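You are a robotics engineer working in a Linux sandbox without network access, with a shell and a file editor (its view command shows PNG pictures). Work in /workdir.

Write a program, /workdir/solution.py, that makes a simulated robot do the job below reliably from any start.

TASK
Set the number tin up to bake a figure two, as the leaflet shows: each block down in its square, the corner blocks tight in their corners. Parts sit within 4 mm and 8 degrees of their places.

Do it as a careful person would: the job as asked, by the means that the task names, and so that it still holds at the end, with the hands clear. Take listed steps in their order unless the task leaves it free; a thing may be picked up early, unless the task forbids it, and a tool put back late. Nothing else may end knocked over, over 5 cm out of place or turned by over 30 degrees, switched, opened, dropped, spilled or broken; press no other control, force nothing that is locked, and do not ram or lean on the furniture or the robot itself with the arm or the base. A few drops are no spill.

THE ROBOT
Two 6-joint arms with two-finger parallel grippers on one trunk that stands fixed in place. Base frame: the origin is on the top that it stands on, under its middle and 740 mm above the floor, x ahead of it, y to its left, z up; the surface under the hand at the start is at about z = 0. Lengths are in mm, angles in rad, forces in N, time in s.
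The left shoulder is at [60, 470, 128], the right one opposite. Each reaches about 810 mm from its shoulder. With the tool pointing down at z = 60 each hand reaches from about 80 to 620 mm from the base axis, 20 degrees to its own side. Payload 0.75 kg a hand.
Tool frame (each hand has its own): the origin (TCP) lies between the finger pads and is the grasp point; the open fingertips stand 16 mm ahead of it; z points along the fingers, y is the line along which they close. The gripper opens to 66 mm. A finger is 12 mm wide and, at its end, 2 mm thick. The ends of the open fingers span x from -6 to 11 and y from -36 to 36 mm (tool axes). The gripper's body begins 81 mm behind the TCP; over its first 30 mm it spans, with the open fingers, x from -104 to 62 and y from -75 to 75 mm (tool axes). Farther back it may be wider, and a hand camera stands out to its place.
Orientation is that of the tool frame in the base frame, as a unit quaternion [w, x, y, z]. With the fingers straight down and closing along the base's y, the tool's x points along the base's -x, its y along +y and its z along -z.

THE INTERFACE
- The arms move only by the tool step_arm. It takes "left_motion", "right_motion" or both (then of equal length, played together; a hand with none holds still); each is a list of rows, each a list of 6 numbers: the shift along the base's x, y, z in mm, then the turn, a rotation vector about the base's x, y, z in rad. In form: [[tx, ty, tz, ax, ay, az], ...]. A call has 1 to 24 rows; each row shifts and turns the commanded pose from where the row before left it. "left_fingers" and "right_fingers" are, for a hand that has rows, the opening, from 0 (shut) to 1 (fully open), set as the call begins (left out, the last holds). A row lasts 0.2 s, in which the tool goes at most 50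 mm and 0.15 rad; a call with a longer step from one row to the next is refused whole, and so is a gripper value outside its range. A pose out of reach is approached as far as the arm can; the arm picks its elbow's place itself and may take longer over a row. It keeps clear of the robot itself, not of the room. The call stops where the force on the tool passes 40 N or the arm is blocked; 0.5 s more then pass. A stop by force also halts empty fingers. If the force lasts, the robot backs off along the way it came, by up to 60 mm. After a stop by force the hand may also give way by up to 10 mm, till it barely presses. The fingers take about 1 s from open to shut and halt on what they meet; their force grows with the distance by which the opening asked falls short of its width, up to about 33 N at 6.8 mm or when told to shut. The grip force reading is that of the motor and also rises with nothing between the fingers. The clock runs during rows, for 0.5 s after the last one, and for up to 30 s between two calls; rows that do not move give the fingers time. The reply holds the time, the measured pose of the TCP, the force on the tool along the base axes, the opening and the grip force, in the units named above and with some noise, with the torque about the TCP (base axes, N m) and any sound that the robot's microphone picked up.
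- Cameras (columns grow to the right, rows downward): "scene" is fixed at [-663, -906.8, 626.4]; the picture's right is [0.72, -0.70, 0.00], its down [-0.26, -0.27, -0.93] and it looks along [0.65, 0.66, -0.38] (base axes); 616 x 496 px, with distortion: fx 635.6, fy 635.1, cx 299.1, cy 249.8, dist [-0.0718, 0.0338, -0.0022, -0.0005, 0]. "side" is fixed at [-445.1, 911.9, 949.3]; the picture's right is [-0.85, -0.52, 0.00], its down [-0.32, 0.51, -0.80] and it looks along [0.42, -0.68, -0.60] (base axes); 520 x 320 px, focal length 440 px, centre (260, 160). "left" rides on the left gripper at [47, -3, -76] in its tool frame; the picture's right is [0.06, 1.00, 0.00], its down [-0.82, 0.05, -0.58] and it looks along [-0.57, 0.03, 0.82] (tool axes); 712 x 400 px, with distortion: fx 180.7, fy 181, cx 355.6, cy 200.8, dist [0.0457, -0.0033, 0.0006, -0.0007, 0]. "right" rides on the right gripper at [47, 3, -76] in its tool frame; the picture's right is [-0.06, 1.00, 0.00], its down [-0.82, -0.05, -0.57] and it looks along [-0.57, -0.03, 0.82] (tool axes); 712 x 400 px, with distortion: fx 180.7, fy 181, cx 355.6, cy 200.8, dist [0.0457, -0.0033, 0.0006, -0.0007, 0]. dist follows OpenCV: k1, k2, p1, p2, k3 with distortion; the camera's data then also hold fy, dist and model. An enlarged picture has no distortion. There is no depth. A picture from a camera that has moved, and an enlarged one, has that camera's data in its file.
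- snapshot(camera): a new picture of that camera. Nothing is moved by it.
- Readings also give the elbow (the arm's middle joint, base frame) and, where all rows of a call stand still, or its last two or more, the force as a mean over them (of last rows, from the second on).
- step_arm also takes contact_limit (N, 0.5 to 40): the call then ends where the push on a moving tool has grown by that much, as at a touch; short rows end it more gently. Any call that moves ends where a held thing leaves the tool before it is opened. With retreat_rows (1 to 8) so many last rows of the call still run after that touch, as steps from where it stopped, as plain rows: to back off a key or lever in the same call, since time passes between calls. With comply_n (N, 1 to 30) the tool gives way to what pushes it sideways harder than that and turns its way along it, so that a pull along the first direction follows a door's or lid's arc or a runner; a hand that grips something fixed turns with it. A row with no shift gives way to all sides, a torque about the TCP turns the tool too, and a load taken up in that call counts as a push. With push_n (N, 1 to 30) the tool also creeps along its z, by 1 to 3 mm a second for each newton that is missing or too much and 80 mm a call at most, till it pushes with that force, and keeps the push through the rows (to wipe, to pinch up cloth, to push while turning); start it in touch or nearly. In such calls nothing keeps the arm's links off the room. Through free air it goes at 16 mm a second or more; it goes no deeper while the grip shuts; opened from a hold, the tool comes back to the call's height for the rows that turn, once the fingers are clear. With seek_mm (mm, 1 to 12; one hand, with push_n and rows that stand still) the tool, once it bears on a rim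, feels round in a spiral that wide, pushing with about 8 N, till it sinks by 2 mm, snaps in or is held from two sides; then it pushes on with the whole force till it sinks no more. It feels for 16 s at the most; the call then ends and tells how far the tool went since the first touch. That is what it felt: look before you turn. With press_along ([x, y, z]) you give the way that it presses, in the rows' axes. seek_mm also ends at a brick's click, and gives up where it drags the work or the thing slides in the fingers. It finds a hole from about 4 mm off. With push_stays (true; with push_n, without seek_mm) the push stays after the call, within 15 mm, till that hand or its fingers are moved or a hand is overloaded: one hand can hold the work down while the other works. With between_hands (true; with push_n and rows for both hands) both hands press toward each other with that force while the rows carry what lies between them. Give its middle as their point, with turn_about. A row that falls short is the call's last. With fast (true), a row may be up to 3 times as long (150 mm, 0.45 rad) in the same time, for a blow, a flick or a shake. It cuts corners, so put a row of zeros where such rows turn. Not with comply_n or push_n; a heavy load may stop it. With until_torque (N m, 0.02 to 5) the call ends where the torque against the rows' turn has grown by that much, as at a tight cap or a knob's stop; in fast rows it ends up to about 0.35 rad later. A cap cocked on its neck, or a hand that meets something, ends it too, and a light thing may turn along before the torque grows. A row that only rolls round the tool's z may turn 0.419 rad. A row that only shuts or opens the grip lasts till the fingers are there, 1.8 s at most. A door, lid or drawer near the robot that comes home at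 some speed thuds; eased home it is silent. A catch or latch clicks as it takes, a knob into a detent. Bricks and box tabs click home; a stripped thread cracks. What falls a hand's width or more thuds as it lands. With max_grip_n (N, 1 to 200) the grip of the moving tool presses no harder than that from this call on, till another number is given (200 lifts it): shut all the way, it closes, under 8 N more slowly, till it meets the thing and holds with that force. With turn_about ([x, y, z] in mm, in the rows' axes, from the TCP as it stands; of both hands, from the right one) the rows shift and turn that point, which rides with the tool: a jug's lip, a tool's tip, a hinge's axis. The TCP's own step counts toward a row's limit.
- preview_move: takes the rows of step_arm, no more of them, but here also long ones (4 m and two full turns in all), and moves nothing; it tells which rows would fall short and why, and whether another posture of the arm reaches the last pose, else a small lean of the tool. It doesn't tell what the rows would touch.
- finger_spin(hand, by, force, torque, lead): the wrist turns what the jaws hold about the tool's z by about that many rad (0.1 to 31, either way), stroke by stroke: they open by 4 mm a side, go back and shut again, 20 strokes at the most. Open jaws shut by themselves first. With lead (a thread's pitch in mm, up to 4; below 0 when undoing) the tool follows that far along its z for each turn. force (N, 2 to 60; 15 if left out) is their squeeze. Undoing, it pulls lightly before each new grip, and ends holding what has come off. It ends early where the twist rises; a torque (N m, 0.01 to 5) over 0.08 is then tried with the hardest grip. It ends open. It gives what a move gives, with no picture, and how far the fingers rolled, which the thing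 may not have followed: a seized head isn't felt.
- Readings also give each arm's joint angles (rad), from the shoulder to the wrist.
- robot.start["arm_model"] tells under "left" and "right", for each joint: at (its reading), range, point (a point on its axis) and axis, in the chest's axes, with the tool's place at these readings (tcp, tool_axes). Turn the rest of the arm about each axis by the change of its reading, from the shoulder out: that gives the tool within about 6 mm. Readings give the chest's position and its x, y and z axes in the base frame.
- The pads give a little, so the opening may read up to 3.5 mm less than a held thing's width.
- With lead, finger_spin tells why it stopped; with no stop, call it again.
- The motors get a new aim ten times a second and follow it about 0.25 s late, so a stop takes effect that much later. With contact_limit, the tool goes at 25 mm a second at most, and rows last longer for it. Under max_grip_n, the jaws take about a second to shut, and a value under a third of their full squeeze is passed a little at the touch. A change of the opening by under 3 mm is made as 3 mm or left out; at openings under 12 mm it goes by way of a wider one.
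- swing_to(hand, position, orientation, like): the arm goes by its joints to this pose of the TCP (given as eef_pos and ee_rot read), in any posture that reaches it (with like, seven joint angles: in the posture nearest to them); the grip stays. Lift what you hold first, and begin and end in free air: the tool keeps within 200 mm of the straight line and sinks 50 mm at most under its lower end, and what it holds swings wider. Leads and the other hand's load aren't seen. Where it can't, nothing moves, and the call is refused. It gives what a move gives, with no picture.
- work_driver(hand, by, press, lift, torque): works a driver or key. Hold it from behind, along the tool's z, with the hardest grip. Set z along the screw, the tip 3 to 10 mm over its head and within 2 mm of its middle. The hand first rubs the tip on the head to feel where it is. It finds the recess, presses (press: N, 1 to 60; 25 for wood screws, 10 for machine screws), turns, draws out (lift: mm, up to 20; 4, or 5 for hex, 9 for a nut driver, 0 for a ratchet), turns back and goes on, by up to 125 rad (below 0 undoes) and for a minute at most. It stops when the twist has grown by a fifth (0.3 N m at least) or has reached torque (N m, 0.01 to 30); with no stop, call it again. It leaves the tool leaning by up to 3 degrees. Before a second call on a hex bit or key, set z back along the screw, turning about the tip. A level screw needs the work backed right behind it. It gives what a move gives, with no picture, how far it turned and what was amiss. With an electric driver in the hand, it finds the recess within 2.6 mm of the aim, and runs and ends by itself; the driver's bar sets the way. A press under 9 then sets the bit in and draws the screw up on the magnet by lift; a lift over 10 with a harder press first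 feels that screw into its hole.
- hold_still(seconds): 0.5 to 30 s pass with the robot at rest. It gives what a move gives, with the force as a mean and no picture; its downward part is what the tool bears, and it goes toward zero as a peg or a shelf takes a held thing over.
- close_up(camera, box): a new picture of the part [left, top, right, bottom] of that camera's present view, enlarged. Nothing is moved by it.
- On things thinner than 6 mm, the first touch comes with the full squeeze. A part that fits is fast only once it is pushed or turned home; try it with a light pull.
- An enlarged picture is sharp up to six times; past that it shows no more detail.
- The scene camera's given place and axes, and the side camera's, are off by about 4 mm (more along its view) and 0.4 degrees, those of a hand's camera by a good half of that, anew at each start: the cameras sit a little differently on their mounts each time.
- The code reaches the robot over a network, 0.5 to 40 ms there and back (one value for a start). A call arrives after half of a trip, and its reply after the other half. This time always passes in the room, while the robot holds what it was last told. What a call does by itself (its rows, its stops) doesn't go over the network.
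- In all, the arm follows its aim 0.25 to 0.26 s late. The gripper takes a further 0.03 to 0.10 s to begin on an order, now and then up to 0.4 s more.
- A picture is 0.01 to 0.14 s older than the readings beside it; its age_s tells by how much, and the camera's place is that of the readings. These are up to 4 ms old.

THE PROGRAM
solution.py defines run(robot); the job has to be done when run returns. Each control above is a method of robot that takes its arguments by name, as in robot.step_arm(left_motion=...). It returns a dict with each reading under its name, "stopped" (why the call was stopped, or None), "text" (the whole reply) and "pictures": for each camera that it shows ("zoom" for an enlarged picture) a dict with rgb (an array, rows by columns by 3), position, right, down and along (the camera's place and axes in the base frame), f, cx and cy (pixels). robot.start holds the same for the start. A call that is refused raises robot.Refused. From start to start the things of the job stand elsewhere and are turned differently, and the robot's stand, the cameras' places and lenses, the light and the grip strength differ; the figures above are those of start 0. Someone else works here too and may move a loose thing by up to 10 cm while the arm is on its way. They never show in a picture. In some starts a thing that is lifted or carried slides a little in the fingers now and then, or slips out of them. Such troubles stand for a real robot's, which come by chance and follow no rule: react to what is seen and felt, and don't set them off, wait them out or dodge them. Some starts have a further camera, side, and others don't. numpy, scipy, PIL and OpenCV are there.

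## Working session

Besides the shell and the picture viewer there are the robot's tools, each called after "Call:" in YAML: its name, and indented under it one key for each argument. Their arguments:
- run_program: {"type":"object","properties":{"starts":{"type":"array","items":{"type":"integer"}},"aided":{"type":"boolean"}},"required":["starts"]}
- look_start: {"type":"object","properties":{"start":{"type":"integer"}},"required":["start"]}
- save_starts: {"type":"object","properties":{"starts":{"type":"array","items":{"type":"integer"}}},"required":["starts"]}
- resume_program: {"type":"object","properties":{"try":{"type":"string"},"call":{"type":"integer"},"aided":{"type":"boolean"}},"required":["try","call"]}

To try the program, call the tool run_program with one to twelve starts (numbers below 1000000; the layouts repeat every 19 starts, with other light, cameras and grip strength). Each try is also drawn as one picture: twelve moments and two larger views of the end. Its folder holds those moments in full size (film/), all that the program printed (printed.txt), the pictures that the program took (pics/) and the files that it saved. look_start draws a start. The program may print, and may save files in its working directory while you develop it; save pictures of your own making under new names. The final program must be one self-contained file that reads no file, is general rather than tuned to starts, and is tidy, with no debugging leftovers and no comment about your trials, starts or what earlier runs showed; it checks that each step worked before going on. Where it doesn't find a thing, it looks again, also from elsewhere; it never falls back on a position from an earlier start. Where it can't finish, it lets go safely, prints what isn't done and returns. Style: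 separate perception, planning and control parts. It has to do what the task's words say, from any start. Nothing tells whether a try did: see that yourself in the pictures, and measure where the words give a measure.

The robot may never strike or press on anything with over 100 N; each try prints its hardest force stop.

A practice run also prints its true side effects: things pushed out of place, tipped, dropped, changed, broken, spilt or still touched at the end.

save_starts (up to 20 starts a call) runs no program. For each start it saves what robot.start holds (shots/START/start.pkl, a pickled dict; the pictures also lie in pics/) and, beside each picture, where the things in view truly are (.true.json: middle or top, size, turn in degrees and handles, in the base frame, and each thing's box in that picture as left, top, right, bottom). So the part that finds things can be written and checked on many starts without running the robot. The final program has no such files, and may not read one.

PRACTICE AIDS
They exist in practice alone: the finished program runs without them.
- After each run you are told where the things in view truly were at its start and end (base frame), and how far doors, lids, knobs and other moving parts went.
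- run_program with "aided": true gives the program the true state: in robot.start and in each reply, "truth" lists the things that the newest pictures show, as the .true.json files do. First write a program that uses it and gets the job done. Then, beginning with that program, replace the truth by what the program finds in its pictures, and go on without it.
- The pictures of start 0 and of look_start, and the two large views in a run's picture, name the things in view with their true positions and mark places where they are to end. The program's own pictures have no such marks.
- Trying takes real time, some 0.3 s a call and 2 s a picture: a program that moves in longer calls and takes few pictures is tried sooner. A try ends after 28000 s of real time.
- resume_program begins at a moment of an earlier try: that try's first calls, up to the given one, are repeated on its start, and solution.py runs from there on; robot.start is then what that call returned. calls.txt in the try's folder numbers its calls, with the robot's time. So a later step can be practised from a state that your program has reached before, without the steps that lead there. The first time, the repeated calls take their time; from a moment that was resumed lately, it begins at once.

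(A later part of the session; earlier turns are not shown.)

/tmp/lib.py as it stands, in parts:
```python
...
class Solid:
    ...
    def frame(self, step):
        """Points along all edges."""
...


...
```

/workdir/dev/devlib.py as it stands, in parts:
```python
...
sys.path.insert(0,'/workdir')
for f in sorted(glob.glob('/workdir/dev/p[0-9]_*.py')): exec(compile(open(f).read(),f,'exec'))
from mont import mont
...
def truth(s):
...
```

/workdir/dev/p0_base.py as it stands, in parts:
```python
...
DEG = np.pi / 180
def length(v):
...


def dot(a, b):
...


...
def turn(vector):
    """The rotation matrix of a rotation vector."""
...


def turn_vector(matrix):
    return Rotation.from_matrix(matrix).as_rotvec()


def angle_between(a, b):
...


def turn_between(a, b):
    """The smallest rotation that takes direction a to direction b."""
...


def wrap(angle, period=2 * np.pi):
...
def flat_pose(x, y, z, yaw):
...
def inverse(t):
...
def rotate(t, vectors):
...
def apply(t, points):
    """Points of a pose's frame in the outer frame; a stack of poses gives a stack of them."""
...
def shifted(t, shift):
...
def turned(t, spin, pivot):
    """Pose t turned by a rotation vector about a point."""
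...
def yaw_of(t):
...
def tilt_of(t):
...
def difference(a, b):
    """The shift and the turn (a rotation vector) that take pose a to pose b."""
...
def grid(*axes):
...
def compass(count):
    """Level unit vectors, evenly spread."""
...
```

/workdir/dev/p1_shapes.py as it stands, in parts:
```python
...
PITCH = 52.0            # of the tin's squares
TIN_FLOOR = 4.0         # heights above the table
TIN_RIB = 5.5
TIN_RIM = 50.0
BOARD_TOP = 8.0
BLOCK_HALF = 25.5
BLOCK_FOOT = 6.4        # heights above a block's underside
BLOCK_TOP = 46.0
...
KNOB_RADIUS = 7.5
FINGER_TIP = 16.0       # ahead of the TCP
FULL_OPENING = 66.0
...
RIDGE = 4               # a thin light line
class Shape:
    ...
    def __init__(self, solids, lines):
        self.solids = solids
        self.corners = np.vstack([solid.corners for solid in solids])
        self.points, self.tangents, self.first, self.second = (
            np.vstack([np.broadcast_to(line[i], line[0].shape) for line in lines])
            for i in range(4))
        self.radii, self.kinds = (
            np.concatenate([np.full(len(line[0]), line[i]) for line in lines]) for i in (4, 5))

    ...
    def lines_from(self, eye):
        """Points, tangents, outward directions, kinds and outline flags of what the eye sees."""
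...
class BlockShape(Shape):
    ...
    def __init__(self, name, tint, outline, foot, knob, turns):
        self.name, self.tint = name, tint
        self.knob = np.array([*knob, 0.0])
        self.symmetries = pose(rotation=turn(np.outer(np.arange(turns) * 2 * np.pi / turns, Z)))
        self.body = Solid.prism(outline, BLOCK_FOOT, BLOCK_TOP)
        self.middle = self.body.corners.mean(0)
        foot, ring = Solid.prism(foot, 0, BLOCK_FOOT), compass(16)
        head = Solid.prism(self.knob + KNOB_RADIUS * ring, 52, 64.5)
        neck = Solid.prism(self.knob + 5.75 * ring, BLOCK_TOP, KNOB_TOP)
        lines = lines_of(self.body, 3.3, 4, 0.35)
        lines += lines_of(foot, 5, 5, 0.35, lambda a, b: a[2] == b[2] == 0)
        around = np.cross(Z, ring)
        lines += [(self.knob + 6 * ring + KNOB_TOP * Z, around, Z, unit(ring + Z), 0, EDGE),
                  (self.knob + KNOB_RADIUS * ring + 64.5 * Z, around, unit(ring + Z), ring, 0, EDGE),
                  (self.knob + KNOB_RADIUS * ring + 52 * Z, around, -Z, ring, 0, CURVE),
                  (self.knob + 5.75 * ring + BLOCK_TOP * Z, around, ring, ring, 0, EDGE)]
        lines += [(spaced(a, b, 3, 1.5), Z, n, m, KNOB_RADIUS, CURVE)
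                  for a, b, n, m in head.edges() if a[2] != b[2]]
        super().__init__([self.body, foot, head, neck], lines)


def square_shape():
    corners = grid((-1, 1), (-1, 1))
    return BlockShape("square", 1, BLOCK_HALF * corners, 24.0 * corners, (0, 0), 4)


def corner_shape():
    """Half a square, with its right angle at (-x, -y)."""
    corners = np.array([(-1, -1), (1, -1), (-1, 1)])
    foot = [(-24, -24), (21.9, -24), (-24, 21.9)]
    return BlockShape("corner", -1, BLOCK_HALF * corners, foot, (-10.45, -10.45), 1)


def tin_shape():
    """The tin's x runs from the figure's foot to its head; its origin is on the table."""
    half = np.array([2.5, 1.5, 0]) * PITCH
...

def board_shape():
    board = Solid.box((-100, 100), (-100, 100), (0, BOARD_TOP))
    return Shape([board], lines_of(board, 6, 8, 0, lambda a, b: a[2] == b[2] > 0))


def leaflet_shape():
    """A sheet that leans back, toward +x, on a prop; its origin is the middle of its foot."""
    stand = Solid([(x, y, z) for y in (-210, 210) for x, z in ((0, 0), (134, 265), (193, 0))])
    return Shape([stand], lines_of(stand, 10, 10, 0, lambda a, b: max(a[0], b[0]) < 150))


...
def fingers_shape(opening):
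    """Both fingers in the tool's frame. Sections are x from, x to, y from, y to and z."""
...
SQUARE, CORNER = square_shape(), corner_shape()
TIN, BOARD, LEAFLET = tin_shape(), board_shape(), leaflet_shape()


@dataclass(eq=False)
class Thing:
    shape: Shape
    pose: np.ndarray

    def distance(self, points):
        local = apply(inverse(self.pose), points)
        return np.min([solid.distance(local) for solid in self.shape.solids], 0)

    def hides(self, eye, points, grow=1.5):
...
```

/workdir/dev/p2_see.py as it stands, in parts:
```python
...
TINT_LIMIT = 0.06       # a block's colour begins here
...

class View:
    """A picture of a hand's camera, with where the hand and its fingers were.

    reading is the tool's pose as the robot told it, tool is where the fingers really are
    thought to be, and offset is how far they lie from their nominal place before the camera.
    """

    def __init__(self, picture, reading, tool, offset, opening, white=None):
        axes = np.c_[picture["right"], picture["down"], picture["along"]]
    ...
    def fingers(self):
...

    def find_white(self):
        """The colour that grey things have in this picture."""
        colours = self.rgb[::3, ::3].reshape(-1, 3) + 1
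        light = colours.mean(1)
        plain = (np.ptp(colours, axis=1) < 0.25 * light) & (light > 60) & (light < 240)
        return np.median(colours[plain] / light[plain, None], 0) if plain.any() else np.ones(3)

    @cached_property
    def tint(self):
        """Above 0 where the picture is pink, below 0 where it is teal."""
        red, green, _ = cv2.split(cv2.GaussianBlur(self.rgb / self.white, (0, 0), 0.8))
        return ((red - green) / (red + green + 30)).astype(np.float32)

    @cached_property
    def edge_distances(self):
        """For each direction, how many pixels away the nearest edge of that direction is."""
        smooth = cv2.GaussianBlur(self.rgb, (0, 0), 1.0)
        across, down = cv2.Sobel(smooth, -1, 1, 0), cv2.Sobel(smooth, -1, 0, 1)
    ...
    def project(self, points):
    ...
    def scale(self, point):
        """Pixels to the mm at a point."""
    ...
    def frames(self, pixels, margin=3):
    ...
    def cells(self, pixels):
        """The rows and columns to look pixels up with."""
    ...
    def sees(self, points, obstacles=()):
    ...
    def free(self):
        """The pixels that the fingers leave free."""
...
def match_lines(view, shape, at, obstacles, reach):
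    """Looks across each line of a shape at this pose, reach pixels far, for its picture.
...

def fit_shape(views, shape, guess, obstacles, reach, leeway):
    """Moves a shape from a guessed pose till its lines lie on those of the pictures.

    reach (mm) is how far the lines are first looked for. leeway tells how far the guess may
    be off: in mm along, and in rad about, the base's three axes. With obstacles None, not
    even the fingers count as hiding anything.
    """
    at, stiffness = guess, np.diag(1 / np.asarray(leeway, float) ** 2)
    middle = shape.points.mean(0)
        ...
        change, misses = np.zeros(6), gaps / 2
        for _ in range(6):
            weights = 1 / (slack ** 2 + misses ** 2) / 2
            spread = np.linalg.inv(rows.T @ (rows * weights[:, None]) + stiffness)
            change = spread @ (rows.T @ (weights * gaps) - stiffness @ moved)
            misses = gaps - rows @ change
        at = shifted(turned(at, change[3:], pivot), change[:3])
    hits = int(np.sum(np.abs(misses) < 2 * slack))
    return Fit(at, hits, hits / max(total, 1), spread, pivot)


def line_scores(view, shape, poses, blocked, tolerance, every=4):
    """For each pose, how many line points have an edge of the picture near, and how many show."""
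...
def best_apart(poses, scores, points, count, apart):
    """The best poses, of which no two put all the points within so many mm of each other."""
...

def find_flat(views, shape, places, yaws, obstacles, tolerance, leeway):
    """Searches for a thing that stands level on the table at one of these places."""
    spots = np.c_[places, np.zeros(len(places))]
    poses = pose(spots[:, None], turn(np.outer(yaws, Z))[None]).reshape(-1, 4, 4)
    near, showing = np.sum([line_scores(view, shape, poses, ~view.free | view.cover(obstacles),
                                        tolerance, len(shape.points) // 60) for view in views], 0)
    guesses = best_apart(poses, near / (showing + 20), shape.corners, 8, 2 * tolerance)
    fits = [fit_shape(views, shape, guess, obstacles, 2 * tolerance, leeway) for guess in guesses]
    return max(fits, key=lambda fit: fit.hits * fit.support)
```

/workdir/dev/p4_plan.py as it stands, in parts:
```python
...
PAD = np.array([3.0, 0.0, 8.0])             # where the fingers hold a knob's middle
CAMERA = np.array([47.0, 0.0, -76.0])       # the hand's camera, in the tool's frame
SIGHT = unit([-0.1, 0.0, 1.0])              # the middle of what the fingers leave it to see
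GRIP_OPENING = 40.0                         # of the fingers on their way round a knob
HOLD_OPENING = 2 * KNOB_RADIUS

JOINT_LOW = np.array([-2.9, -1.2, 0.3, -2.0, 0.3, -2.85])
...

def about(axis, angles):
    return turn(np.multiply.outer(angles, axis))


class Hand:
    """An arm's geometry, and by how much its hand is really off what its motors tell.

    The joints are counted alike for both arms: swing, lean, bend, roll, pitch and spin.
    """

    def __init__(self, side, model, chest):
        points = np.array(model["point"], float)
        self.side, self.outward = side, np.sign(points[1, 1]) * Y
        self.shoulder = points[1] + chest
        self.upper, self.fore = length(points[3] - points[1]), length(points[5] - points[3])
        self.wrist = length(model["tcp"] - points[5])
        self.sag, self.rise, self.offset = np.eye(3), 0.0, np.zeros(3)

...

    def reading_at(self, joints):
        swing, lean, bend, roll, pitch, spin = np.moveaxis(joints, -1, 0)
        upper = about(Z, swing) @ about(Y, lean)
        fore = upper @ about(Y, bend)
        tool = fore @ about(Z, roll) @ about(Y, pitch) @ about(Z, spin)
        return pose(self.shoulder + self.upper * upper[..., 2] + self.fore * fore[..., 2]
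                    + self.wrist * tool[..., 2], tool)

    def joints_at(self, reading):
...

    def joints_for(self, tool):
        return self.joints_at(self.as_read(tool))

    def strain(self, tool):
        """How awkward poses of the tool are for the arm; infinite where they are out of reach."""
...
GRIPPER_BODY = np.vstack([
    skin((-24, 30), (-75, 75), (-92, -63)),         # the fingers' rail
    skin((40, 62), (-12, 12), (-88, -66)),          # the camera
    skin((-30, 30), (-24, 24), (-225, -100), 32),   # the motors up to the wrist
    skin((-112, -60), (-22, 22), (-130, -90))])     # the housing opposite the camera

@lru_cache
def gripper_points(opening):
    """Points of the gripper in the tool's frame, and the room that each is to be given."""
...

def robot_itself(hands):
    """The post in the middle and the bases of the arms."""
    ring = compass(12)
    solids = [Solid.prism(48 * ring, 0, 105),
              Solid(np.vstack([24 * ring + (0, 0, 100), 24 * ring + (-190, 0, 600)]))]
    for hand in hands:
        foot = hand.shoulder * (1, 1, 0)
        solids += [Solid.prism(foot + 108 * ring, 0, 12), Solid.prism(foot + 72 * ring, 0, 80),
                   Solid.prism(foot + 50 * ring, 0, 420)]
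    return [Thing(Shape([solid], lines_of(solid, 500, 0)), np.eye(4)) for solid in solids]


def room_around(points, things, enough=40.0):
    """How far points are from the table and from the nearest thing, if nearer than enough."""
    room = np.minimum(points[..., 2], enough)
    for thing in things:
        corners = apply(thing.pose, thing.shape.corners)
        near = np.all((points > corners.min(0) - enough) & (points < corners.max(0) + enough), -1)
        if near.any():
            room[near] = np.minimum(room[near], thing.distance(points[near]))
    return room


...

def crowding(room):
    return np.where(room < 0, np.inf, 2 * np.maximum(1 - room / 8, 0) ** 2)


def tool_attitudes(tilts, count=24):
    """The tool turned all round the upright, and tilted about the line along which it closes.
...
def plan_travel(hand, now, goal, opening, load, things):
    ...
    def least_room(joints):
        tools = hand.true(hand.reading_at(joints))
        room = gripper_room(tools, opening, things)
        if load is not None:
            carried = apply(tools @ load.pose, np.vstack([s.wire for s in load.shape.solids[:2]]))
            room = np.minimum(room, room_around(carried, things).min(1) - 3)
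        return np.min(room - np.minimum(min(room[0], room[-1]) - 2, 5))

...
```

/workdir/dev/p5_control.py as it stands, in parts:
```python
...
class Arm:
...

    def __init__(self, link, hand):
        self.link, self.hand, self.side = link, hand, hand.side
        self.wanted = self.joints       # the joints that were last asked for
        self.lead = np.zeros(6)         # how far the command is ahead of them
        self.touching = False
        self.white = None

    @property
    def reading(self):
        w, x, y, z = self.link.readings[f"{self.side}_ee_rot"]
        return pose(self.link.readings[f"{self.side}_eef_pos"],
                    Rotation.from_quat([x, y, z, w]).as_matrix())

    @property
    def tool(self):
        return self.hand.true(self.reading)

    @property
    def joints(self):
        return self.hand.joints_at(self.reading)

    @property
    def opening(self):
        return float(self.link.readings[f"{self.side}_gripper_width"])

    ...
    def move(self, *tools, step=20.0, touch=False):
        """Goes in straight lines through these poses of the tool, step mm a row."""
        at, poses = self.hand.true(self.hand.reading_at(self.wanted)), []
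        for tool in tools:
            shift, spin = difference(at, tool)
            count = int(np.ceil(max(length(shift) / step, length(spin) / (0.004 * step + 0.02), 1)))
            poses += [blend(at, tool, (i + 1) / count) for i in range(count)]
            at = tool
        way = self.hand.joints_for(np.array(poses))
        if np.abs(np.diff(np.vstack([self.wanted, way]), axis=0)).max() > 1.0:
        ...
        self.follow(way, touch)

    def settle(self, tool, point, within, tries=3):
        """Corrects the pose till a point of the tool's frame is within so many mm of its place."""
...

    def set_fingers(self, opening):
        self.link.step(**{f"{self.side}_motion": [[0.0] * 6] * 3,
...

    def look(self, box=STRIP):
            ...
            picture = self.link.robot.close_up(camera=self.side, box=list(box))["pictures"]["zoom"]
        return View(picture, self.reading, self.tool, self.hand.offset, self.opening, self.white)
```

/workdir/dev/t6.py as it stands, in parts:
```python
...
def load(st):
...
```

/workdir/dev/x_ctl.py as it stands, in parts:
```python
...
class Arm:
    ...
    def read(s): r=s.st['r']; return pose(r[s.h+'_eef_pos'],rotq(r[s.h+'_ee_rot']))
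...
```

View /tmp/lf.png

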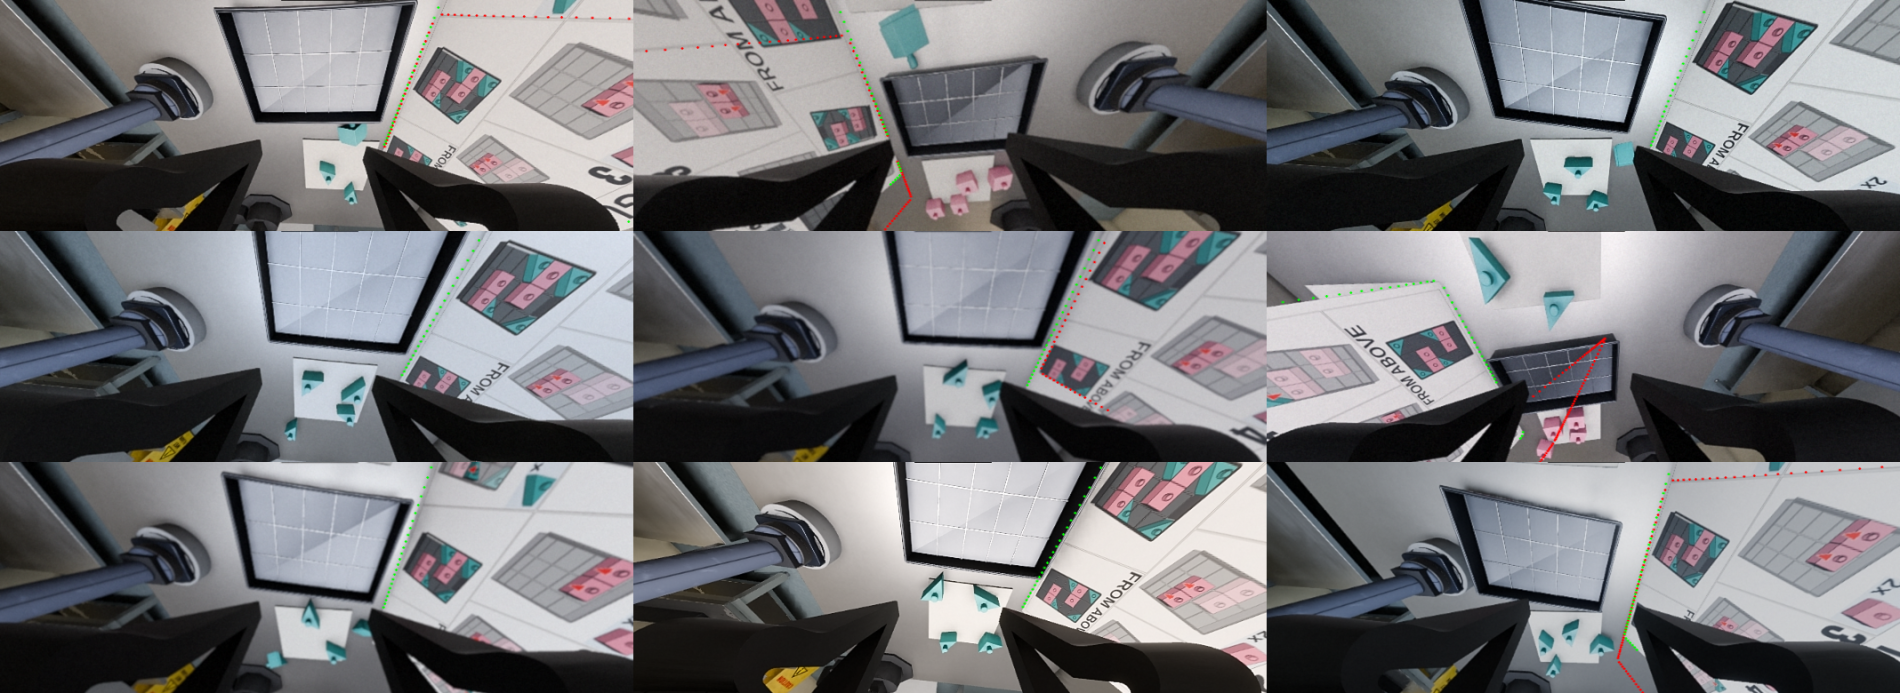

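```bash
cd /workdir/dev; python - <<'E'
import re
def sub(f,a,b):
    s=open(f).read(); assert s.count(a)==1,(f,a,s.count(a)); open(f,'w').write(s.replace(a,b))
def between(f,a,b,new):
    s=open(f).read(); i=s.index(a); j=s.index(b,i) if b else len(s); open(f,'w').write(s[:i]+new+s[j:])

# ---- shapes
sub('p1_shapes.py','BOARD_TOP = 8.0\n','BOARD_TOP = 8.0         # of the boards that the blocks come on\n')
between('p1_shapes.py','def board_shape','def leaflet_shape','')
sub('p1_shapes.py','TIN, BOARD, LEAFLET = tin_shape(), board_shape(), leaflet_shape()','TIN, LEAFLET = tin_shape(), leaflet_shape()')
sub('p1_shapes.py','''        super().__init__([self.body, foot, head, neck], lines)
''','''        super().__init__([self.body, foot, head, neck], lines)
        self.wire = np.vstack([self.body.wire, foot.wire, head.corners[::4]])
        self.inside = np.vstack([self.middle + 0.75 * (self.body.corners - self.middle),
                                 self.knob + 57 * Z])

    def nearest_twin(self, at, other):
        """Of the poses that look the same as this one, the nearest to another, and its angle to it."""
        twins = at @ self.symmetries
        angles = length(turn_vector(twins[:, :3, :3] @ other[:3, :3].T))
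        return twins[np.argmin(angles)], angles.min()

    def resting_attitudes(self, count):
        """The rotations that set it on its foot and on each side, turned all round the upright."""
        spins = about(Z, np.arange(count) * 2 * np.pi / count)
        return [spins @ turn_between(down, -Z)
                for down in (-Z, *(n for n in self.body.normals if abs(n[2]) < 0.5))]
''')
sub('p1_shapes.py','''    def distance(self, points):
        local = apply(inverse(self.pose), points)''','''    @property
    def middle(self):
        return apply(self.pose, self.shape.middle)

    @property
    def lowest(self):
        return apply(self.pose, self.shape.corners)[:, 2].min()

    def distance(self, points):
        local = apply(inverse(self.pose), points)''')
sub('p1_shapes.py','''        self.corners = np.vstack([solid.corners for solid in solids])
''','''        self.corners = np.vstack([solid.corners for solid in solids])
        self.middle = solids[0].corners.mean(0)
''')
sub('p1_shapes.py','''        self.middle = self.body.corners.mean(0)
''','')
sub('p1_shapes.py','pose(rotation=turn(np.outer(np.arange(turns) * 2 * np.pi / turns, Z)))','pose(rotation=about(Z, np.arange(turns) * 2 * np.pi / turns))')
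sub('p0_base.py','def turn_vector(matrix):','''def about(axis, angles):
    """The rotation about an axis by an angle, or a stack of them."""
    return turn(np.multiply.outer(angles, axis))


def turn_vector(matrix):''')

# ---- view
between('p2_see.py','class View:','    @property\n    def fingers','''class Bias:
    """By how much a hand is really off what its motors tell.

    sag turns it and rise lifts it in the base frame; offset shifts its fingers before its camera.
    """

    def __init__(self):
        self.sag, self.rise, self.offset = np.eye(3), 0.0, np.zeros(3)

    def true(self, reading):
        """Where the fingers are at a reading of the tool's pose."""
        return pose(reading[..., :3, 3] + self.rise * Z,
                    self.sag @ reading[..., :3, :3]) @ pose(self.offset)

    def as_read(self, tool):
        tool = tool @ pose(-self.offset)
        return pose(tool[..., :3, 3] - self.rise * Z, self.sag.T @ tool[..., :3, :3])

    def level(self, reading, seen):
        """Takes up that a thing seen at this pose stands level on the table; returns its pose."""
        before_hand = inverse(self.true(reading)) @ seen
        self.sag = turn_between(seen[:3, 2], Z) @ self.sag
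        self.rise -= (self.true(reading) @ before_hand)[2, 3]
        return self.true(reading) @ before_hand


class View:
    """A picture of a hand's camera, with where the hand and its fingers were."""

    def __init__(self, picture, reading, opening, bias, white=None):
        axes = np.c_[picture["right"], picture["down"], picture["along"]]
        camera = pose(picture["position"], Rotation.from_matrix(axes).as_matrix())
        self.mount = inverse(reading) @ camera
        self.reading, self.opening, self.bias = reading, opening, bias
        self.focal = np.array([picture["f"], picture.get("fy", picture["f"])])
        self.centre = np.array([picture["cx"], picture["cy"]])
        self.distortion = picture.get("dist")
        self.rgb = np.asarray(picture["rgb"], np.float32)
        self.size = np.array(self.rgb.shape[1::-1])
        self.white = self.find_white() if white is None else white
        self.locate()

    def locate(self):
        """Places tool and camera by what is now known of the hand's bias."""
        self.tool = self.bias.true(self.reading)
        self.camera = self.tool @ pose(-self.bias.offset) @ self.mount
        self.eye = self.camera[:3, 3]
        self.fingers = Thing(fingers_shape(round(self.opening)), self.tool)
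        self.free = ~self.cover([self.fingers], round(self.focal[0] / 60))

''')
between('p2_see.py','    @property\n    def fingers','    def find_white','')
between('p2_see.py','\n    @cached_property\n    def free','\n\n@dataclass','')
between('p2_see.py','def find_flat',None,'''def find_flat(view, shape, places, yaws, obstacles, tolerance, leeway):
    """Searches for a thing that stands level on the table at one of these places."""
    spots = np.c_[places, np.zeros(len(places))]
    poses = pose(spots[:, None], about(Z, yaws)[None]).reshape(-1, 4, 4)
    near, showing = line_scores(view, shape, poses, ~view.free | view.cover(obstacles),
                                tolerance, len(shape.points) // 100)
    guesses = best_apart(poses, near / (showing + 20), shape.corners, 8, 2 * tolerance)
    fits = [fit_shape(view, shape, guess, obstacles, 2 * tolerance, leeway) for guess in guesses]
    return max(fits, key=lambda fit: fit.hits * fit.support)
''')
between('p2_see.py','def fit_shape','        moved = ','''def fit_shape(view, shape, guess, obstacles, reach, leeway):
    """Moves a shape from a guessed pose till its lines lie on those of the picture.

    reach (mm) is how far the lines are first looked for. leeway tells how far the guess may
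    be off: in mm along, and in rad about, the base's three axes. With obstacles None, not
    even the fingers count as hiding anything.
    """
    at, stiffness = guess, np.diag(1 / np.asarray(leeway, float) ** 2)
    middle = shape.points.mean(0)
    for stage in (*(reach * 0.6 ** np.arange(np.log(1.2 / reach) / np.log(0.6))), 1.0, 0.7):
        pivot = apply(at, middle)
        pixel_reach = max(2.0, stage * view.scale(pivot))
        points, across, gaps, found = match_lines(view, shape, at, obstacles, pixel_reach)
        points, across, gaps, slack = points[found], across[found], gaps[found], pixel_reach / 4
        pull = np.stack([dot(view.project(points + 0.1 * axis) - view.project(points), across)
                         for axis in np.eye(3)], -1) / 0.1
        rows = np.c_[pull, np.cross(points - pivot, pull)]
''')
sub('p2_see.py','hits / max(total, 1)','hits / max(len(found), 1)')
E
cat > p3_find.py <<'E'


def find_fingers(views):
    """How far the fingers lie from where the views have them, in the tool's frame."""
    fits = [fit_shape(view, view.fingers.shape, view.tool, None, 7, (4, 4, 4, 1e-4, 1e-4, 1e-4))
            for view in views]
    offsets = [apply(inverse(view.tool), fit.pose[:3, 3])
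               for view, fit in zip(views, fits) if fit.support > 0.75]
    return np.median(offsets, 0) if offsets else np.zeros(3)


def find_tin(view, obstacles):
    """Searches all that the picture shows of the table for the tin."""
    places = grid(np.arange(80, 520, 8), np.arange(-300, 300, 8))
    places = places[view.sees(np.c_[places, np.zeros(len(places))])]
    if not len(places):
        return None
    fit = find_flat(view, TIN, places, np.arange(-40, 41, 4) * DEG, obstacles, 8,
                    (30, 30, 10, 0.1, 0.1, 0.1))
    return fit if fit.support > 0.55 and fit.hits > 150 and tilt_of(fit.pose) < 12 * DEG else None


def find_tin_again(view, last, obstacles, far):
    """Finds the tin within a few mm of its last pose or, if far, within half a square."""
    if far:
        steps = np.arange(-24, 25, 4)
        fit = find_flat(view, TIN, last[:2, 3] + grid(steps, steps),
                        yaw_of(last) + np.arange(-8, 9, 2) * DEG, obstacles, 4,
                        (10, 10, 5, 0.04, 0.04, 0.05))
    else:
        fit = fit_shape(view, TIN, last, obstacles, 3.5, (2, 2, 1, 0.005, 0.005, 0.015))
    print(f"      tin far={far} hits {fit.hits} support {fit.support:.2f} moved {(fit.pose[:3, 3] - last[:3, 3]).round(1)} {(difference(last, fit.pose)[1] / DEG).round(1)}")  #dev
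    return fit if fit.support > 0.55 and fit.hits > 35 else None


def find_leaflet(view, tin):
    """Searches beyond the head end of the tin for the leaflet."""
    places = tin.pose[:2, 3] + grid(np.arange(130, 330, 10), np.arange(-200, 201, 10))
    fit = find_flat(view, LEAFLET, places, np.arange(-30, 31, 3) * DEG, [tin], 10,
                    (20, 20, 3, 0.01, 0.01, 0.1))
    return fit if fit.support > 0.45 and fit.hits > 30 else None


@lru_cache
def search_attitudes(shape):
    """Rotations of a block, from likely to unlikely: resting, leaning, and all of them."""
    def spun(downs, count):
        spins = about(Z, np.arange(count) * 2 * np.pi / count)
        return [spins @ turn_between(down, -Z) for down in downs]

    def without_twins(attitudes):
        likeness = [np.einsum("nij,ij->n", attitudes, twin[:3, :3] @ turn([0.1, 0.2, 0.3]))
                    for twin in shape.symmetries]
        return attitudes[np.argmax(likeness, 0) == 0]

    heights, angles = np.linspace(-0.99, 0.99, 90), 2.4 * np.arange(90)
    sphere = np.c_[np.sqrt(1 - heights ** 2)[:, None] * np.c_[np.cos(angles), np.sin(angles)], heights]
    kinds = shape.resting_attitudes(36), spun(0.27 * compass(6) - Z, 28), spun(sphere, 20)
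    return [without_twins(np.vstack(kind)) for kind in kinds]


class BlockSearch:
    """Finds the blocks of one shape in one picture, one after the other."""

    def __init__(self, view, shape, obstacles):
        self.view, self.shape, self.obstacles = view, shape, list(obstacles)
        self.coloured = shape.tint * view.tint > TINT_LIMIT

    def cover(self, *shapes, grow=0):
        return self.view.cover([thing for thing in self.obstacles if thing.shape in shapes], grow)

    def all(self, level, thorough):
        """The blocks, other than the obstacles, that rest at about this height."""
        view, found = self.view, []
        spots = grid(*(np.arange(-450, 450, 3) + middle for middle in view.eye[:2]), [level + 22])
        spots = spots[(spots[:, 0] > -80) & (spots[:, 0] < 700) & (np.abs(spots[:, 1]) < 650)]
        spots = spots[view.frames(view.project(spots))]
        spots = spots[self.coloured[view.cells(view.project(spots))]]
        spots = spots[view.sees(spots, [thing for thing in self.obstacles if thing.shape is LEAFLET])]
        while len(spots):
            left = np.uint8(self.coloured & view.free & ~self.cover(SQUARE, CORNER, grow=2))
            depth = cv2.distanceTransform(left, cv2.DIST_L2, 3)[view.cells(view.project(spots))]
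            depth /= view.focal[0] / ((spots - view.eye) @ view.camera[:3, 2])
            if depth.max() < 7:
                break
            apart = length(spots - spots[np.argmax(depth)])
            fit = self.best_at(spots[(apart < 36) & (depth > 3)], level, thorough)
            if fit is not None:
                found.append(Thing(self.shape, fit.pose))
                self.obstacles.append(found[-1])
            spots = spots[apart > (6 if fit else 25)]
        return found

    def best_at(self, spots, level, thorough):
        best, most = None, 0.55
        for attitudes in search_attitudes(self.shape)[:3 if thorough else 2]:
            if most < 0.8:
                for fit in self.fits_at(spots[::1 + len(attitudes) // 400], level, attitudes):
                    worth = self.worth(fit)
                    if worth > most:
                        best, most = fit, worth
        return best

    def fits_at(self, spots, level, attitudes):
        """Fits from the likeliest poses that have the block's middle on the rays to these spots."""
        view, shape = self.view, self.shape
        heights = level - np.min(attitudes[:, 2] @ (shape.corners - shape.middle).T, 1)
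        shares = (heights - view.eye[2]) / (spots[0, 2] - view.eye[2])
        middles = view.eye + shares[:, None, None] * (spots - view.eye)
        poses = pose(middles - (attitudes @ shape.middle)[:, None], attitudes[:, None]).reshape(-1, 4, 4)
        blocked = ~view.free | self.cover(SQUARE, CORNER)
        allowed = self.coloured | blocked | self.cover(TIN)
        pixels = view.project(apply(poses, shape.inside))
        poses = poses[np.sum(view.frames(pixels) & ~allowed[view.cells(pixels)], 1) <= 1]
        if not len(poses):
            return []
        near, showing = line_scores(view, shape, poses, blocked, 4.5, 3)
        guesses = best_apart(poses, near / (showing + 8), shape.inside, 12, 7)
        return [self.refit(guess, 5, 0.2) for guess in guesses]

    def refit(self, guess, reach, turn_leeway):
        return fit_shape(self.view, self.shape, guess, self.obstacles, reach,
                         [2 * reach] * 3 + [turn_leeway] * 3)

    def worth(self, fit):
        """Near 1 for a fit whose lines are all there and that is coloured all over."""
        thing, view = Thing(self.shape, fit.pose), self.view
        pixels = np.argwhere(view.cover([thing])[::4, ::4] & view.free[::4, ::4])[:, ::-1] * 4
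        if len(pixels) < 10 or thing.lowest < -15:
            return 0.0
        grey = pixels[~self.coloured[pixels[:, 1], pixels[:, 0]]]
        rays = np.c_[(grey - view.centre) / view.focal, np.ones(len(grey))] @ view.camera[:3, :3].T
        depth = (thing.middle - view.eye) @ view.camera[:3, 2]
        bare = view.sees(view.eye + depth * rays, self.obstacles).sum() / len(pixels)
        inside = apply(fit.pose, self.shape.inside)
        sunk = max([0] + [-other.distance(inside).min() for other in self.obstacles])
        return 1.08 * fit.support * fit.hits / (fit.hits + 12) - 3 * max(bare - 0.04, 0) - 0.05 * sunk


class Scene:
    """What is known of the things on the table."""

    def __init__(self, fixtures):
        self.fixtures, self.tin, self.leaflet = fixtures, None, None
        self.blocks = []        # all that are known and not in a hand
        self.placed = {}        # those of them that were seen to sit in a place, by place

    def things(self, without=None):
        return [thing for thing in (self.tin, self.leaflet, *self.blocks)
                if thing is not None and thing is not without]

    def obstacles(self, without=None):
        return self.fixtures + self.things(without)

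    def loose(self, shape=None):
        return [block for block in self.blocks
                if block not in self.placed.values() and shape in (None, block.shape)]

    def in_tin(self, at):
        """A pose in the tin's frame."""
        return inverse(self.tin.pose) @ at

    def holds(self, point):
        """Whether a point lies over the tin's floor."""
        return np.all(np.abs(apply(inverse(self.tin.pose), point)[:2]) < (2.5 * PITCH, 1.5 * PITCH))

    def take_tin(self, view, fit):
        """Levels the hand by the tin, and moves what is in and by the tin along with it."""
        seen = view.bias.level(view.reading, fit.pose)
        view.locate()
        if self.tin is not None:
            along = [block for block in self.blocks if self.holds(block.middle)]
            if self.leaflet is not None and length(seen[:3, 3] - self.tin.pose[:3, 3]) < 35:
                along.append(self.leaflet)
            for thing in along:
                thing.pose = seen @ self.in_tin(thing.pose)
        self.tin = Thing(TIN, seen)

    def see_tin(self, view, far=True, held=()):
        """Looks for the tin about where it was; returns the fit, or None."""
        fit = find_tin_again(view, self.tin.pose, [*self.blocks, *held], far)
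        if fit is not None:
            self.take_tin(view, fit)
        return fit

    def shown_share(self, view, block):
        """How much of a block the picture should show."""
        points = block.shape.lines_from(apply(inverse(block.pose), view.eye))[0]
        return view.sees(apply(block.pose, points[::3]), self.things(block)).mean()

    def see_block(self, view, block, reach=6.0):
        """Whether the picture shows a block about where it was; its pose is brought up to date."""
        search = BlockSearch(view, block.shape, self.things(block))
        fit = search.refit(block.pose, reach, 0.025 * reach)
        worth = search.worth(fit)
        print(f"      {block.shape.name} at {block.middle.round(0)} worth {worth:.2f} hits {fit.hits} moved {(fit.pose[:3, 3] - block.pose[:3, 3]).round(1)} {(difference(block.pose, fit.pose)[1] / DEG).round(1)}")  #dev
        if worth > 0.62:
            block.pose = fit.pose
        return worth > 0.62

    def see_blocks(self, view, thorough=False):
        """Brings the loose blocks in a picture up to date, and adds new ones."""
        unseen = []
        for block in self.loose():
            shown = self.shown_share(view, block)
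            if shown < 0.4 or not self.see_block(view, block):
                unseen.append((block, shown))
        self.blocks = [block for block in self.blocks if block not in dict(unseen)]
        found = []
        for shape in (SQUARE, CORNER):
            found += BlockSearch(view, shape, self.things() + found).all(5.0, thorough)
        for block, shown in unseen:
            same = [new for new in found if new.shape is block.shape
                    and length(new.middle - block.middle) < 30]
            if same:
                block.pose = block.shape.nearest_twin(same[0].pose, block.pose)[0]
                found.remove(same[0])
            if same or shown < 0.75:
                self.blocks.append(block)
            print(f"      unseen {block.shape.name} {block.middle.round(0)} shown {shown:.2f} again {bool(same)}") if shown >= 0.4 else None  #dev
        for new in found:  #dev
            print(f"      new {new.shape.name} {new.middle.round(0)} tilt {tilt_of(new.pose) / DEG:.0f}")  #dev
        self.blocks += found

    def see_held(self, view, load, reach=5.0):
        """Whether the picture shows the load, a block in the tool's frame, which is brought up to date."""
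        search = BlockSearch(view, load.shape, self.things())
        fit = search.refit(view.tool @ load.pose, reach, 0.025 * reach)
        worth = search.worth(fit)
        if worth < 0.7:
            pad = view.tool[:3, 3]
            guesses = [turned(view.tool @ load.pose, spin, pad) for spin in
                       rotate(view.tool, grid([0], np.arange(-90, 91, 10), (-10, 0, 10)) * DEG)]
            fit = max((search.refit(guess, 6, 0.15) for guess in guesses), key=search.worth)
            worth = search.worth(fit)
        moved = difference(load.pose, inverse(view.tool) @ fit.pose)  #dev
        print(f"      held worth {worth:.2f} hits {fit.hits} moved {moved[0].round(1)} {(moved[1] / DEG).round(1)}")  #dev
        if worth > 0.5:
            load.pose = inverse(view.tool) @ fit.pose
        return worth > 0.5
E
python - <<'E'
def between(f,a,b,new):
    s=open(f).read(); i=s.index(a); j=s.index(b,i) if b else len(s); open(f,'w').write(s[:i]+new+s[j:])
def sub(f,a,b):
    s=open(f).read(); assert s.count(a)==1,(f,a,s.count(a)); open(f,'w').write(s.replace(a,b))
f='/workdir/dev/p4_plan.py'
between(f,'def about(','class Hand','')
sub(f,'''"""An arm's geometry, and by how much its hand is really off what its motors tell.''','''"""An arm's geometry, and its hand's bias.''')
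between(f,'        self.sag, self.rise','    def reading_at','''        self.bias = Bias()

''')
sub(f,'''    def joints_for(self, tool):
        return self.joints_at(self.as_read(tool))
''','''    def tool_at(self, joints):
        return self.bias.true(self.reading_at(joints))

    def joints_for(self, tool):
        return self.joints_at(self.bias.as_read(tool))
''')
between(f,'@lru_cache\ndef gripper_points','def robot_itself','''FINGER = fingers_shape(0).solids[0].wire
GRIPPER = np.vstack([FINGER, FINGER * (1, -1, 1), GRIPPER_BODY])
GRIPPER_SIDES = np.repeat((0.5, -0.5, 0), (len(FINGER), len(FINGER), len(GRIPPER_BODY)))
GRIPPER_ROOM = np.where(GRIPPER_SIDES, 2 + 0.08 * (FINGER_TIP - GRIPPER[:, 2]), 9.0)


def gripper_points(tools, openings):
    """Points all over the gripper, for each of these poses and openings."""
    apart = np.multiply.outer(openings, GRIPPER_SIDES)
    return apply(tools, GRIPPER) + apart[..., None] * tools[..., None, :3, 1]


''')
between(f,'def room_around','def crowding','''def room_around(points, things, floor=0.0, enough=25.0):
    """How far points are from the floor and from the nearest thing, if nearer than enough."""
    flat = points.reshape(-1, 3)
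    room = np.minimum(flat[:, 2] - floor, enough)
    for thing in things:
        corners, near = apply(thing.pose, thing.shape.corners), slice(None)
        near = np.flatnonzero(flat[:, 2] < corners[:, 2].max() + enough)
        for axis in (1, 0):
            values, span = flat[near, axis], corners[:, axis]
            near = near[(values > span.min() - enough) & (values < span.max() + enough)]
        room[near] = np.minimum(room[near], thing.distance(flat[near]))
    return room.reshape(points.shape[:-1])


def gripper_room(tools, openings, things, floor=0.0):
    """By how many mm the gripper has more room than it needs, at each of these poses."""
    return np.min(room_around(gripper_points(tools, openings), things, floor) - GRIPPER_ROOM, -1)


''')
sub(f,'tools = hand.true(hand.reading_at(joints))','tools = hand.tool_at(joints)')
sub(f,'np.vstack([s.wire for s in load.shape.solids[:2]])','load.shape.wire')
sub(f,'''corners, near = apply(thing.pose, thing.shape.corners), slice(None)''','''corners = apply(thing.pose, thing.shape.corners)''')
sub(f,'''GRIP_OPENING = 40.0                         # of the fingers on their way round a knob
HOLD_OPENING = 2 * KNOB_RADIUS
''','''KNOB_OPENING = 38.0                         # of the fingers on their way round a knob
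KNOB_GRIP = 58.5                            # how high on a block they hold it
CARRY = 84.0                                # the height of a carried block's underside
''')
f='/workdir/dev/p5_control.py'
sub(f,'return self.hand.true(self.reading)\n','''return self.hand.bias.true(self.reading)

    @property
    def aim(self):
        """The pose that was last asked for; it differs from the tool's while that presses."""
        return self.hand.tool_at(self.wanted)
''')
sub(f,'at, poses = self.hand.true(self.hand.reading_at(self.wanted)), []','at, poses = self.aim, []')
sub(f,'return View(picture, self.reading, self.tool, self.hand.offset, self.opening, self.white)','''opening = self.opening + (1.5 if self.load else 0)
        return View(picture, self.reading, opening, self.hand.bias, self.white)''')
sub(f,'''        self.white = None
''','''        self.load = None                # the block that it holds, in the tool's frame
        self.white = None               # the colour of grey things in its camera
''')
between(f,'    def settle','    def set_fingers','')
E
cat > p4b_route.py <<'E'


@dataclass(frozen=True, eq=False)
class Place:
    """Where a block belongs in the tin.

    home tells, for the tin's x and y, on which side it has a wall or a neighbour to meet.
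    A block whose place is tight on both sides goes in twisted.
    """
    name: str
    shape: BlockShape
    cell: tuple
    yaw: float
    home: tuple
    twist: float = 0.0

    @property
    def pose(self):
        return flat_pose(self.cell[0] * PITCH, self.cell[1] * PITCH, TIN_FLOOR, self.yaw)

    def entry(self, height, share=1.0):
        """The block on its way in: clear of all sides at share 1, over its place at share 0."""
        at = turned(self.pose, Z * self.twist * share, apply(self.pose, self.shape.knob))
        outline = self.shape.body.corners
        jut = np.max(apply(at, outline)[:, :2] * self.home, 0) \
            - np.max(apply(self.pose, outline)[:, :2] * self.home, 0)
        least = 1.0 if self.shape is CORNER else 0.0
        gap = least + (4.0 - least) * share
        return shifted(at, (*(-(jut + gap) * self.home), height - TIN_FLOOR))

    def miss(self, at):
        """By which shift and turn a block's pose in the tin's frame is off this place."""
        return difference(self.pose, self.shape.nearest_twin(at, self.pose)[0])


FIGURE_TWO = (
    Place("upper left square", SQUARE, (1, 1), 0, (0, 1)),
    Place("upper middle square", SQUARE, (1, 0), 0, (0, 1)),
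    Place("lower right square", SQUARE, (-1, -1), 0, (0, -1)),
    Place("lower middle square", SQUARE, (-1, 0), 0, (0, -1)),
    Place("top left corner", CORNER, (2, 1), 180 * DEG, (1, 1), -30 * DEG),
    Place("top right corner", CORNER, (2, -1), 90 * DEG, (1, -1)),
    Place("middle left corner", CORNER, (0, 1), 180 * DEG, (1, 1)),
    Place("middle right corner", CORNER, (0, -1), 0, (-1, -1)))


@dataclass
class Grasps:
    """Poses of the tool in a block's frame, each with the width held and a cost; or just one."""
    tools: np.ndarray
    widths: np.ndarray
    costs: np.ndarray

    @property
    def openings(self):
        return np.where(self.widths > KNOB_OPENING, FULL_OPENING, KNOB_OPENING)

    def __getitem__(self, which):
        return Grasps(self.tools[which], self.widths[which], self.costs[which])


@lru_cache
def grasps_of(shape):
    """All ways to hold a block: by its knob or, if it lies awkwardly, by its body."""
    attitudes, tilts = tool_attitudes((-60, -45, -30, -15, 0, 10, 20, 30, 45, 60, 75))
    tools = [pose(shape.knob + KNOB_GRIP * Z, attitudes)]
    widths = [np.full(len(tilts), 2 * KNOB_RADIUS)]
    costs = [np.maximum(np.abs(tilts) / (45 * DEG), 1) ** 2 - 1]
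    tips = shape.knob + 0.55 * (shape.body.corners[:len(shape.body.corners) // 2] - shape.knob)
    pinches = [(Z, (*tip[:2], BLOCK_TOP / 2), BLOCK_TOP, 0) for tip in tips]
    if shape is SQUARE:
        pinches += [(axis, shape.middle, 2 * BLOCK_HALF, 8) for axis in (X, Y)]
    for axis, point, width, short in pinches:
        for closing in (axis, -axis):
            attitudes = turn_between(Y, closing) @ about(Y, np.arange(24) * 15 * DEG)
            tools.append(pose(point - short * attitudes[:, :, 2], attitudes))
            widths.append(np.full(24, width))
            costs.append(np.full(24, 2.0))
    grasps = Grasps(np.vstack(tools) @ pose(-PAD), np.concatenate(widths), np.concatenate(costs))

    by_knob = grasps.widths < KNOB_OPENING
    room = np.inf
    for back in (0, 8, 16, 24, 32):
        points = gripper_points(backed(grasps.tools, back), grasps.widths + 1)
        body, _, head, neck = (solid.distance(points) for solid in shape.solids)
        body[np.outer(~by_knob, GRIPPER_SIDES != 0)] = np.inf
        knob = np.where(by_knob[:, None], np.inf, np.minimum(head, neck))
        room = np.minimum(room, np.min(np.minimum(body, knob) - GRIPPER_ROOM, 1))
    grasps.costs += np.maximum(1 - room / 2, 0)
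    return grasps[room > -0.5]


def backed(tool, by):
    """The tool drawn back along its fingers."""
    return tool @ pose(-by * Z)


def pose_costs(hand, tools, openings, things, floor, ways):
    """What it costs a hand to be at each of these poses, and at those that ways(poses) adds."""
    costs = (angle_between(tools[..., :3, 2], -Z) / (30 * DEG)) ** 2
    costs[costs > 5] = np.inf
    possible = np.isfinite(costs)
    costs[possible] += np.max([hand.strain(way) for way in ways(tools[possible], possible)], 0)
    possible = np.isfinite(costs)
    openings = np.broadcast_to(openings, costs.shape)[possible]
    costs[possible] += crowding(np.min([gripper_room(way, openings, things, floor)
                                        for way in ways(tools[possible], possible)[:2]], 0))
    return costs


def grasp_costs(hand, poses, grasps, things, floor=0.0):
    """What it costs to take a block up from, or to set it down at, each pose with each grasp."""
    def ways(tools, _):
        return tools, backed(tools, 30), backed(tools, 70), shifted(tools, CARRY * Z)

    tools = poses[..., None, :, :] @ grasps.tools
    return grasps.costs + pose_costs(hand, tools, grasps.openings, things, floor, ways)


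def insert_costs(hand, place, grasps, scene, without):
    """What it costs to put a block into its place with each grasp."""
    stops = scene.tin.pose @ np.array([place.pose, place.entry(10), place.entry(CARRY)])

    def ways(_, which):
        return stops[:, None] @ grasps.tools[which]

    tools = stops[0] @ grasps.tools
    costs = pose_costs(hand, tools, grasps.openings, scene.obstacles(without), 0.0, ways)
    costs += 2 * (angle_between(tools[:, :3, 2], -Z) / (30 * DEG)) ** 2
    costs[(grasps.widths > KNOB_OPENING) | (costs > 12)] = np.inf
    hiding = [block for block in scene.blocks if block is not without and scene.holds(block.middle)]
    for i in np.flatnonzero(np.isfinite(costs)):
        costs[i] += 3 * np.exp(-tin_in_sight(tools[i], scene.tin, hiding) / 40)
    return grasps.costs + costs


def tin_in_sight(tool, tin, blocks):
    """About how many points of the tin's ribs the camera sees from a pose of the tool."""
    eye, points = apply(tool, CAMERA), apply(tin.pose, TIN.points[TIN.kinds == RIDGE][::3])
    ahead = apply(inverse(tool), points) - CAMERA
    across, sideways = ahead[:, 0] / ahead[:, 2], np.abs(ahead[:, 1]) / ahead[:, 2]
    points = points[(across < 0.2) & (across > -0.8) & (sideways < 1.2) & (sideways > 0.3 - np.minimum(across + 0.1, 0))]
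    for thing in (tin, *blocks):
        points = points[~thing.hides(eye, points)]
    return 3 * len(points)


def parking_poses(shape, scene, without):
    """Poses at which a block can be set down for a new grasp, and what each costs."""
    things = scene.obstacles(without)
    upright, *lying = shape.resting_attitudes(12)
    inside = apply(scene.tin.pose, grid(np.arange(-100, 101, 25), (-46, -23, 0, 23, 46), [TIN_RIB]))
    poses = pose(inside[:, None] - upright @ shape.knob, upright).reshape(-1, 4, 4)
    room = room_around(apply(poses, shape.wire), things, -100).min(1)
    poses, costs = poses[room > 6], crowding(room[room > 6] - 6)

    outside = grid(np.arange(150, 400, 30), np.arange(-400, 401, 30), [30])
    room = room_around(outside, things, -200, 110)
    spots = []
    for side in (-1, 1, -1, 1):
        merit = np.where(outside[:, 1] * side > 0, room - np.abs(np.abs(outside[:, 1]) - 230) / 8, -np.inf)
        merit[room < 60] = -np.inf
        if np.isfinite(merit.max()) and not scene.holds(outside[np.argmax(merit)]):
            spots.append(outside[np.argmax(merit)])
            room = np.minimum(room, length(outside - spots[-1]) - 30)
    attitudes = np.vstack([upright, *lying])
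    heights = BOARD_TOP / 2 - np.min(attitudes[:, 2] @ (shape.corners - shape.middle).T, 1)
    for spot in spots:
        middles = spot * (1, 1, 0) + np.outer(heights, Z)
        poses = np.vstack([poses, pose(middles - attitudes @ shape.middle, attitudes)])
        costs = np.r_[costs, np.full(len(attitudes), 2.0)]
    return poses, costs


class Route:
    """The cheapest chain of grasps and stops that takes a block to its place."""

    STOP_COST = 5.0

    def __init__(self, hands, scene, block, place):
        self.hands, self.scene, self.block, self.place = hands, scene, block, place
        self.grasps = grasps_of(block.shape)

    @cached_property
    def parking(self):
        """Poses to stop at, and what it costs to get from each of them to the place."""
        poses, fees = parking_poses(self.block.shape, self.scene, self.block)
        things = self.scene.obstacles(self.block)
        self.holds = {hand: grasp_costs(hand, poses, self.grasps, things) for hand in self.hands}
        rest = np.full(len(poses), np.inf)
        for _ in range(2):
            rest = self.STOP_COST + fees + np.min(
                [holds + np.minimum(self.inserts[hand], np.min(holds + rest[:, None], 0))
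                 for hand, holds in self.holds.items()], (0, 2))
        return poses, rest

    @cached_property
    def inserts(self):
        return {hand: insert_costs(hand, self.place, self.grasps, self.scene, self.block)
                for hand in self.hands}

    def start(self, stops):
        """The cost, the hand, the grasp and the block's pose, of those that look alike, to begin with."""
        twins, things = self.block.pose @ self.block.shape.symmetries, self.scene.obstacles(self.block)
        options = []
        for hand in self.hands:
            onward = self.inserts[hand]
            if stops:
                rest = self.parking[1]
                onward = np.minimum(onward, np.min(self.holds[hand] + rest[:, None], 0))
            costs = grasp_costs(hand, twins, self.grasps, things, self.block.lowest) + onward
            twin, grasp = np.unravel_index(np.argmin(costs), costs.shape)
            options.append((costs.min(), hand, self.grasps[grasp], twins[twin]))
        return min(options, key=lambda option: option[0])

    def next_stop(self, hand, grasp):
        """Where to set the block down that the hand holds so; None for its place."""
        grasps = Grasps(grasp.tools[None], grasp.widths[None], np.zeros(1))
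        direct = insert_costs(hand, self.place, grasps, self.scene, self.block)[0]
        if direct < self.STOP_COST + 2:
            return None
        poses, rest = self.parking
        costs = grasp_costs(hand, poses, grasps, self.scene.obstacles(self.block))[:, 0] + np.minimum(rest, 100)
        return None if direct <= costs.min() else poses[np.argmin(costs)]
E
sed -i 's/p\[0-9\]_\*.py/p[0-9]*_*.py/' devlib.py; ls p*.py | sort
cat > t10.py <<'E'
from devlib import *
def truth_pose(t):
    shape=SQUARE if t['name'][0]=='s' else CORNER
    return Thing(shape,flat_pose(*t['centre'][:2],max(t['foot_top_z'][0],0),t['yaw']*DEG))
def world(st):
    s=start(st%19); hands=[Hand(h,s['arm_model'][h],np.array(s['chest position'])) for h in ('left','right')]
    sc=Scene(robot_itself(hands)); tr={t['name']:t for t in truth(st)}; t=tr['number tin leaflet']; u=tr['number tin']
    sc.leaflet=Thing(LEAFLET,flat_pose(*t['centre'][:2],0,(t['yaw']+90)*DEG)@pose((-96.5,0,0))); sc.tin=Thing(TIN,flat_pose(*u['centre'][:2],0,wrap(u['yaw']+90,180)*DEG))
    sc.blocks=[truth_pose(t) for t in truth(st) if t['name'].endswith('tin block')]
    return hands,sc
if __name__=='__main__':
  print(len(GRIPPER),[(len(g.tools),np.unique(g.widths,return_counts=True)) for g in (grasps_of(SQUARE),grasps_of(CORNER))])
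  for st in map(int,sys.argv[1:]):
    hands,sc=world(st); out=[]
    for pl in FIGURE_TWO:
        t=time.time(); opts=[(Route(hands,sc,b,pl).start(False),b) for b in sc.loose(pl.shape)]
        (c,h,g,tw),b=min(opts,key=lambda o:o[0][0]); s=f'{h.side[0]} {c:.1f} t{angle_between(g.tools[:3,2],-Z)/DEG:.0f} ({time.time()-t:.1f}s)'
        if c>7:
            t=time.time(); r=Route(hands,sc,b,pl); c,h,g,tw=r.start(True); q=r.next_stop(h,g); s+=f' -> {h.side[0]} {c:.1f} {None if q is None else sc.in_tin(q)[:3,3].round()} n{len(r.parking[0])} ({time.time()-t:.1f}s)'
        out.append(s); b.pose=sc.tin.pose@pl.pose; sc.placed[pl]=b
    print(st,' | '.join(out))
E
python t10.py 0 4 6
```

```text
p0_base.py
p1_shapes.py
p2_see.py
p3_find.py
p4_plan.py
p4b_route.py
p5_control.py
236 [(472, (array([15., 46., 51.]), array([264, 112,  96]))), (324, (array([15., 46.]), array([264,  60])))]
0 l 0.2 t0 (0.5s) | l 0.2 t0 (0.5s) | l 0.7 t0 (0.4s) | l 0.8 t0 (0.2s) | l 9.4 t30 (0.5s) -> r 7.6 [-90.  35.   6.] n196 (2.3s) | r 2.7 t10 (0.5s) | r 5.8 t20 (0.4s) | r 2.1 t0 (0.3s)
4 l 0.2 t0 (0.5s) | l 0.2 t0 (0.4s) | l 0.7 t0 (0.4s) | l 0.8 t0 (0.2s) | l 6.0 t15 (0.5s) | r 7.5 t30 (0.3s) -> r 7.5 None n196 (1.9s) | l 10.4 t30 (0.4s) -> r 8.5 [ 11. -36.   6.] n195 (2.0s) | r 3.8 t10 (0.3s)
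6 l 0.2 t0 (0.6s) | l 0.2 t0 (0.6s) | l 0.9 t0 (0.4s) | l 0.8 t0 (0.3s) | r 2.7 t0 (0.6s) | r 1.7 t0 (0.5s) | r 2.1 t0 (0.6s) | r 2.1 t0 (0.3s)
```

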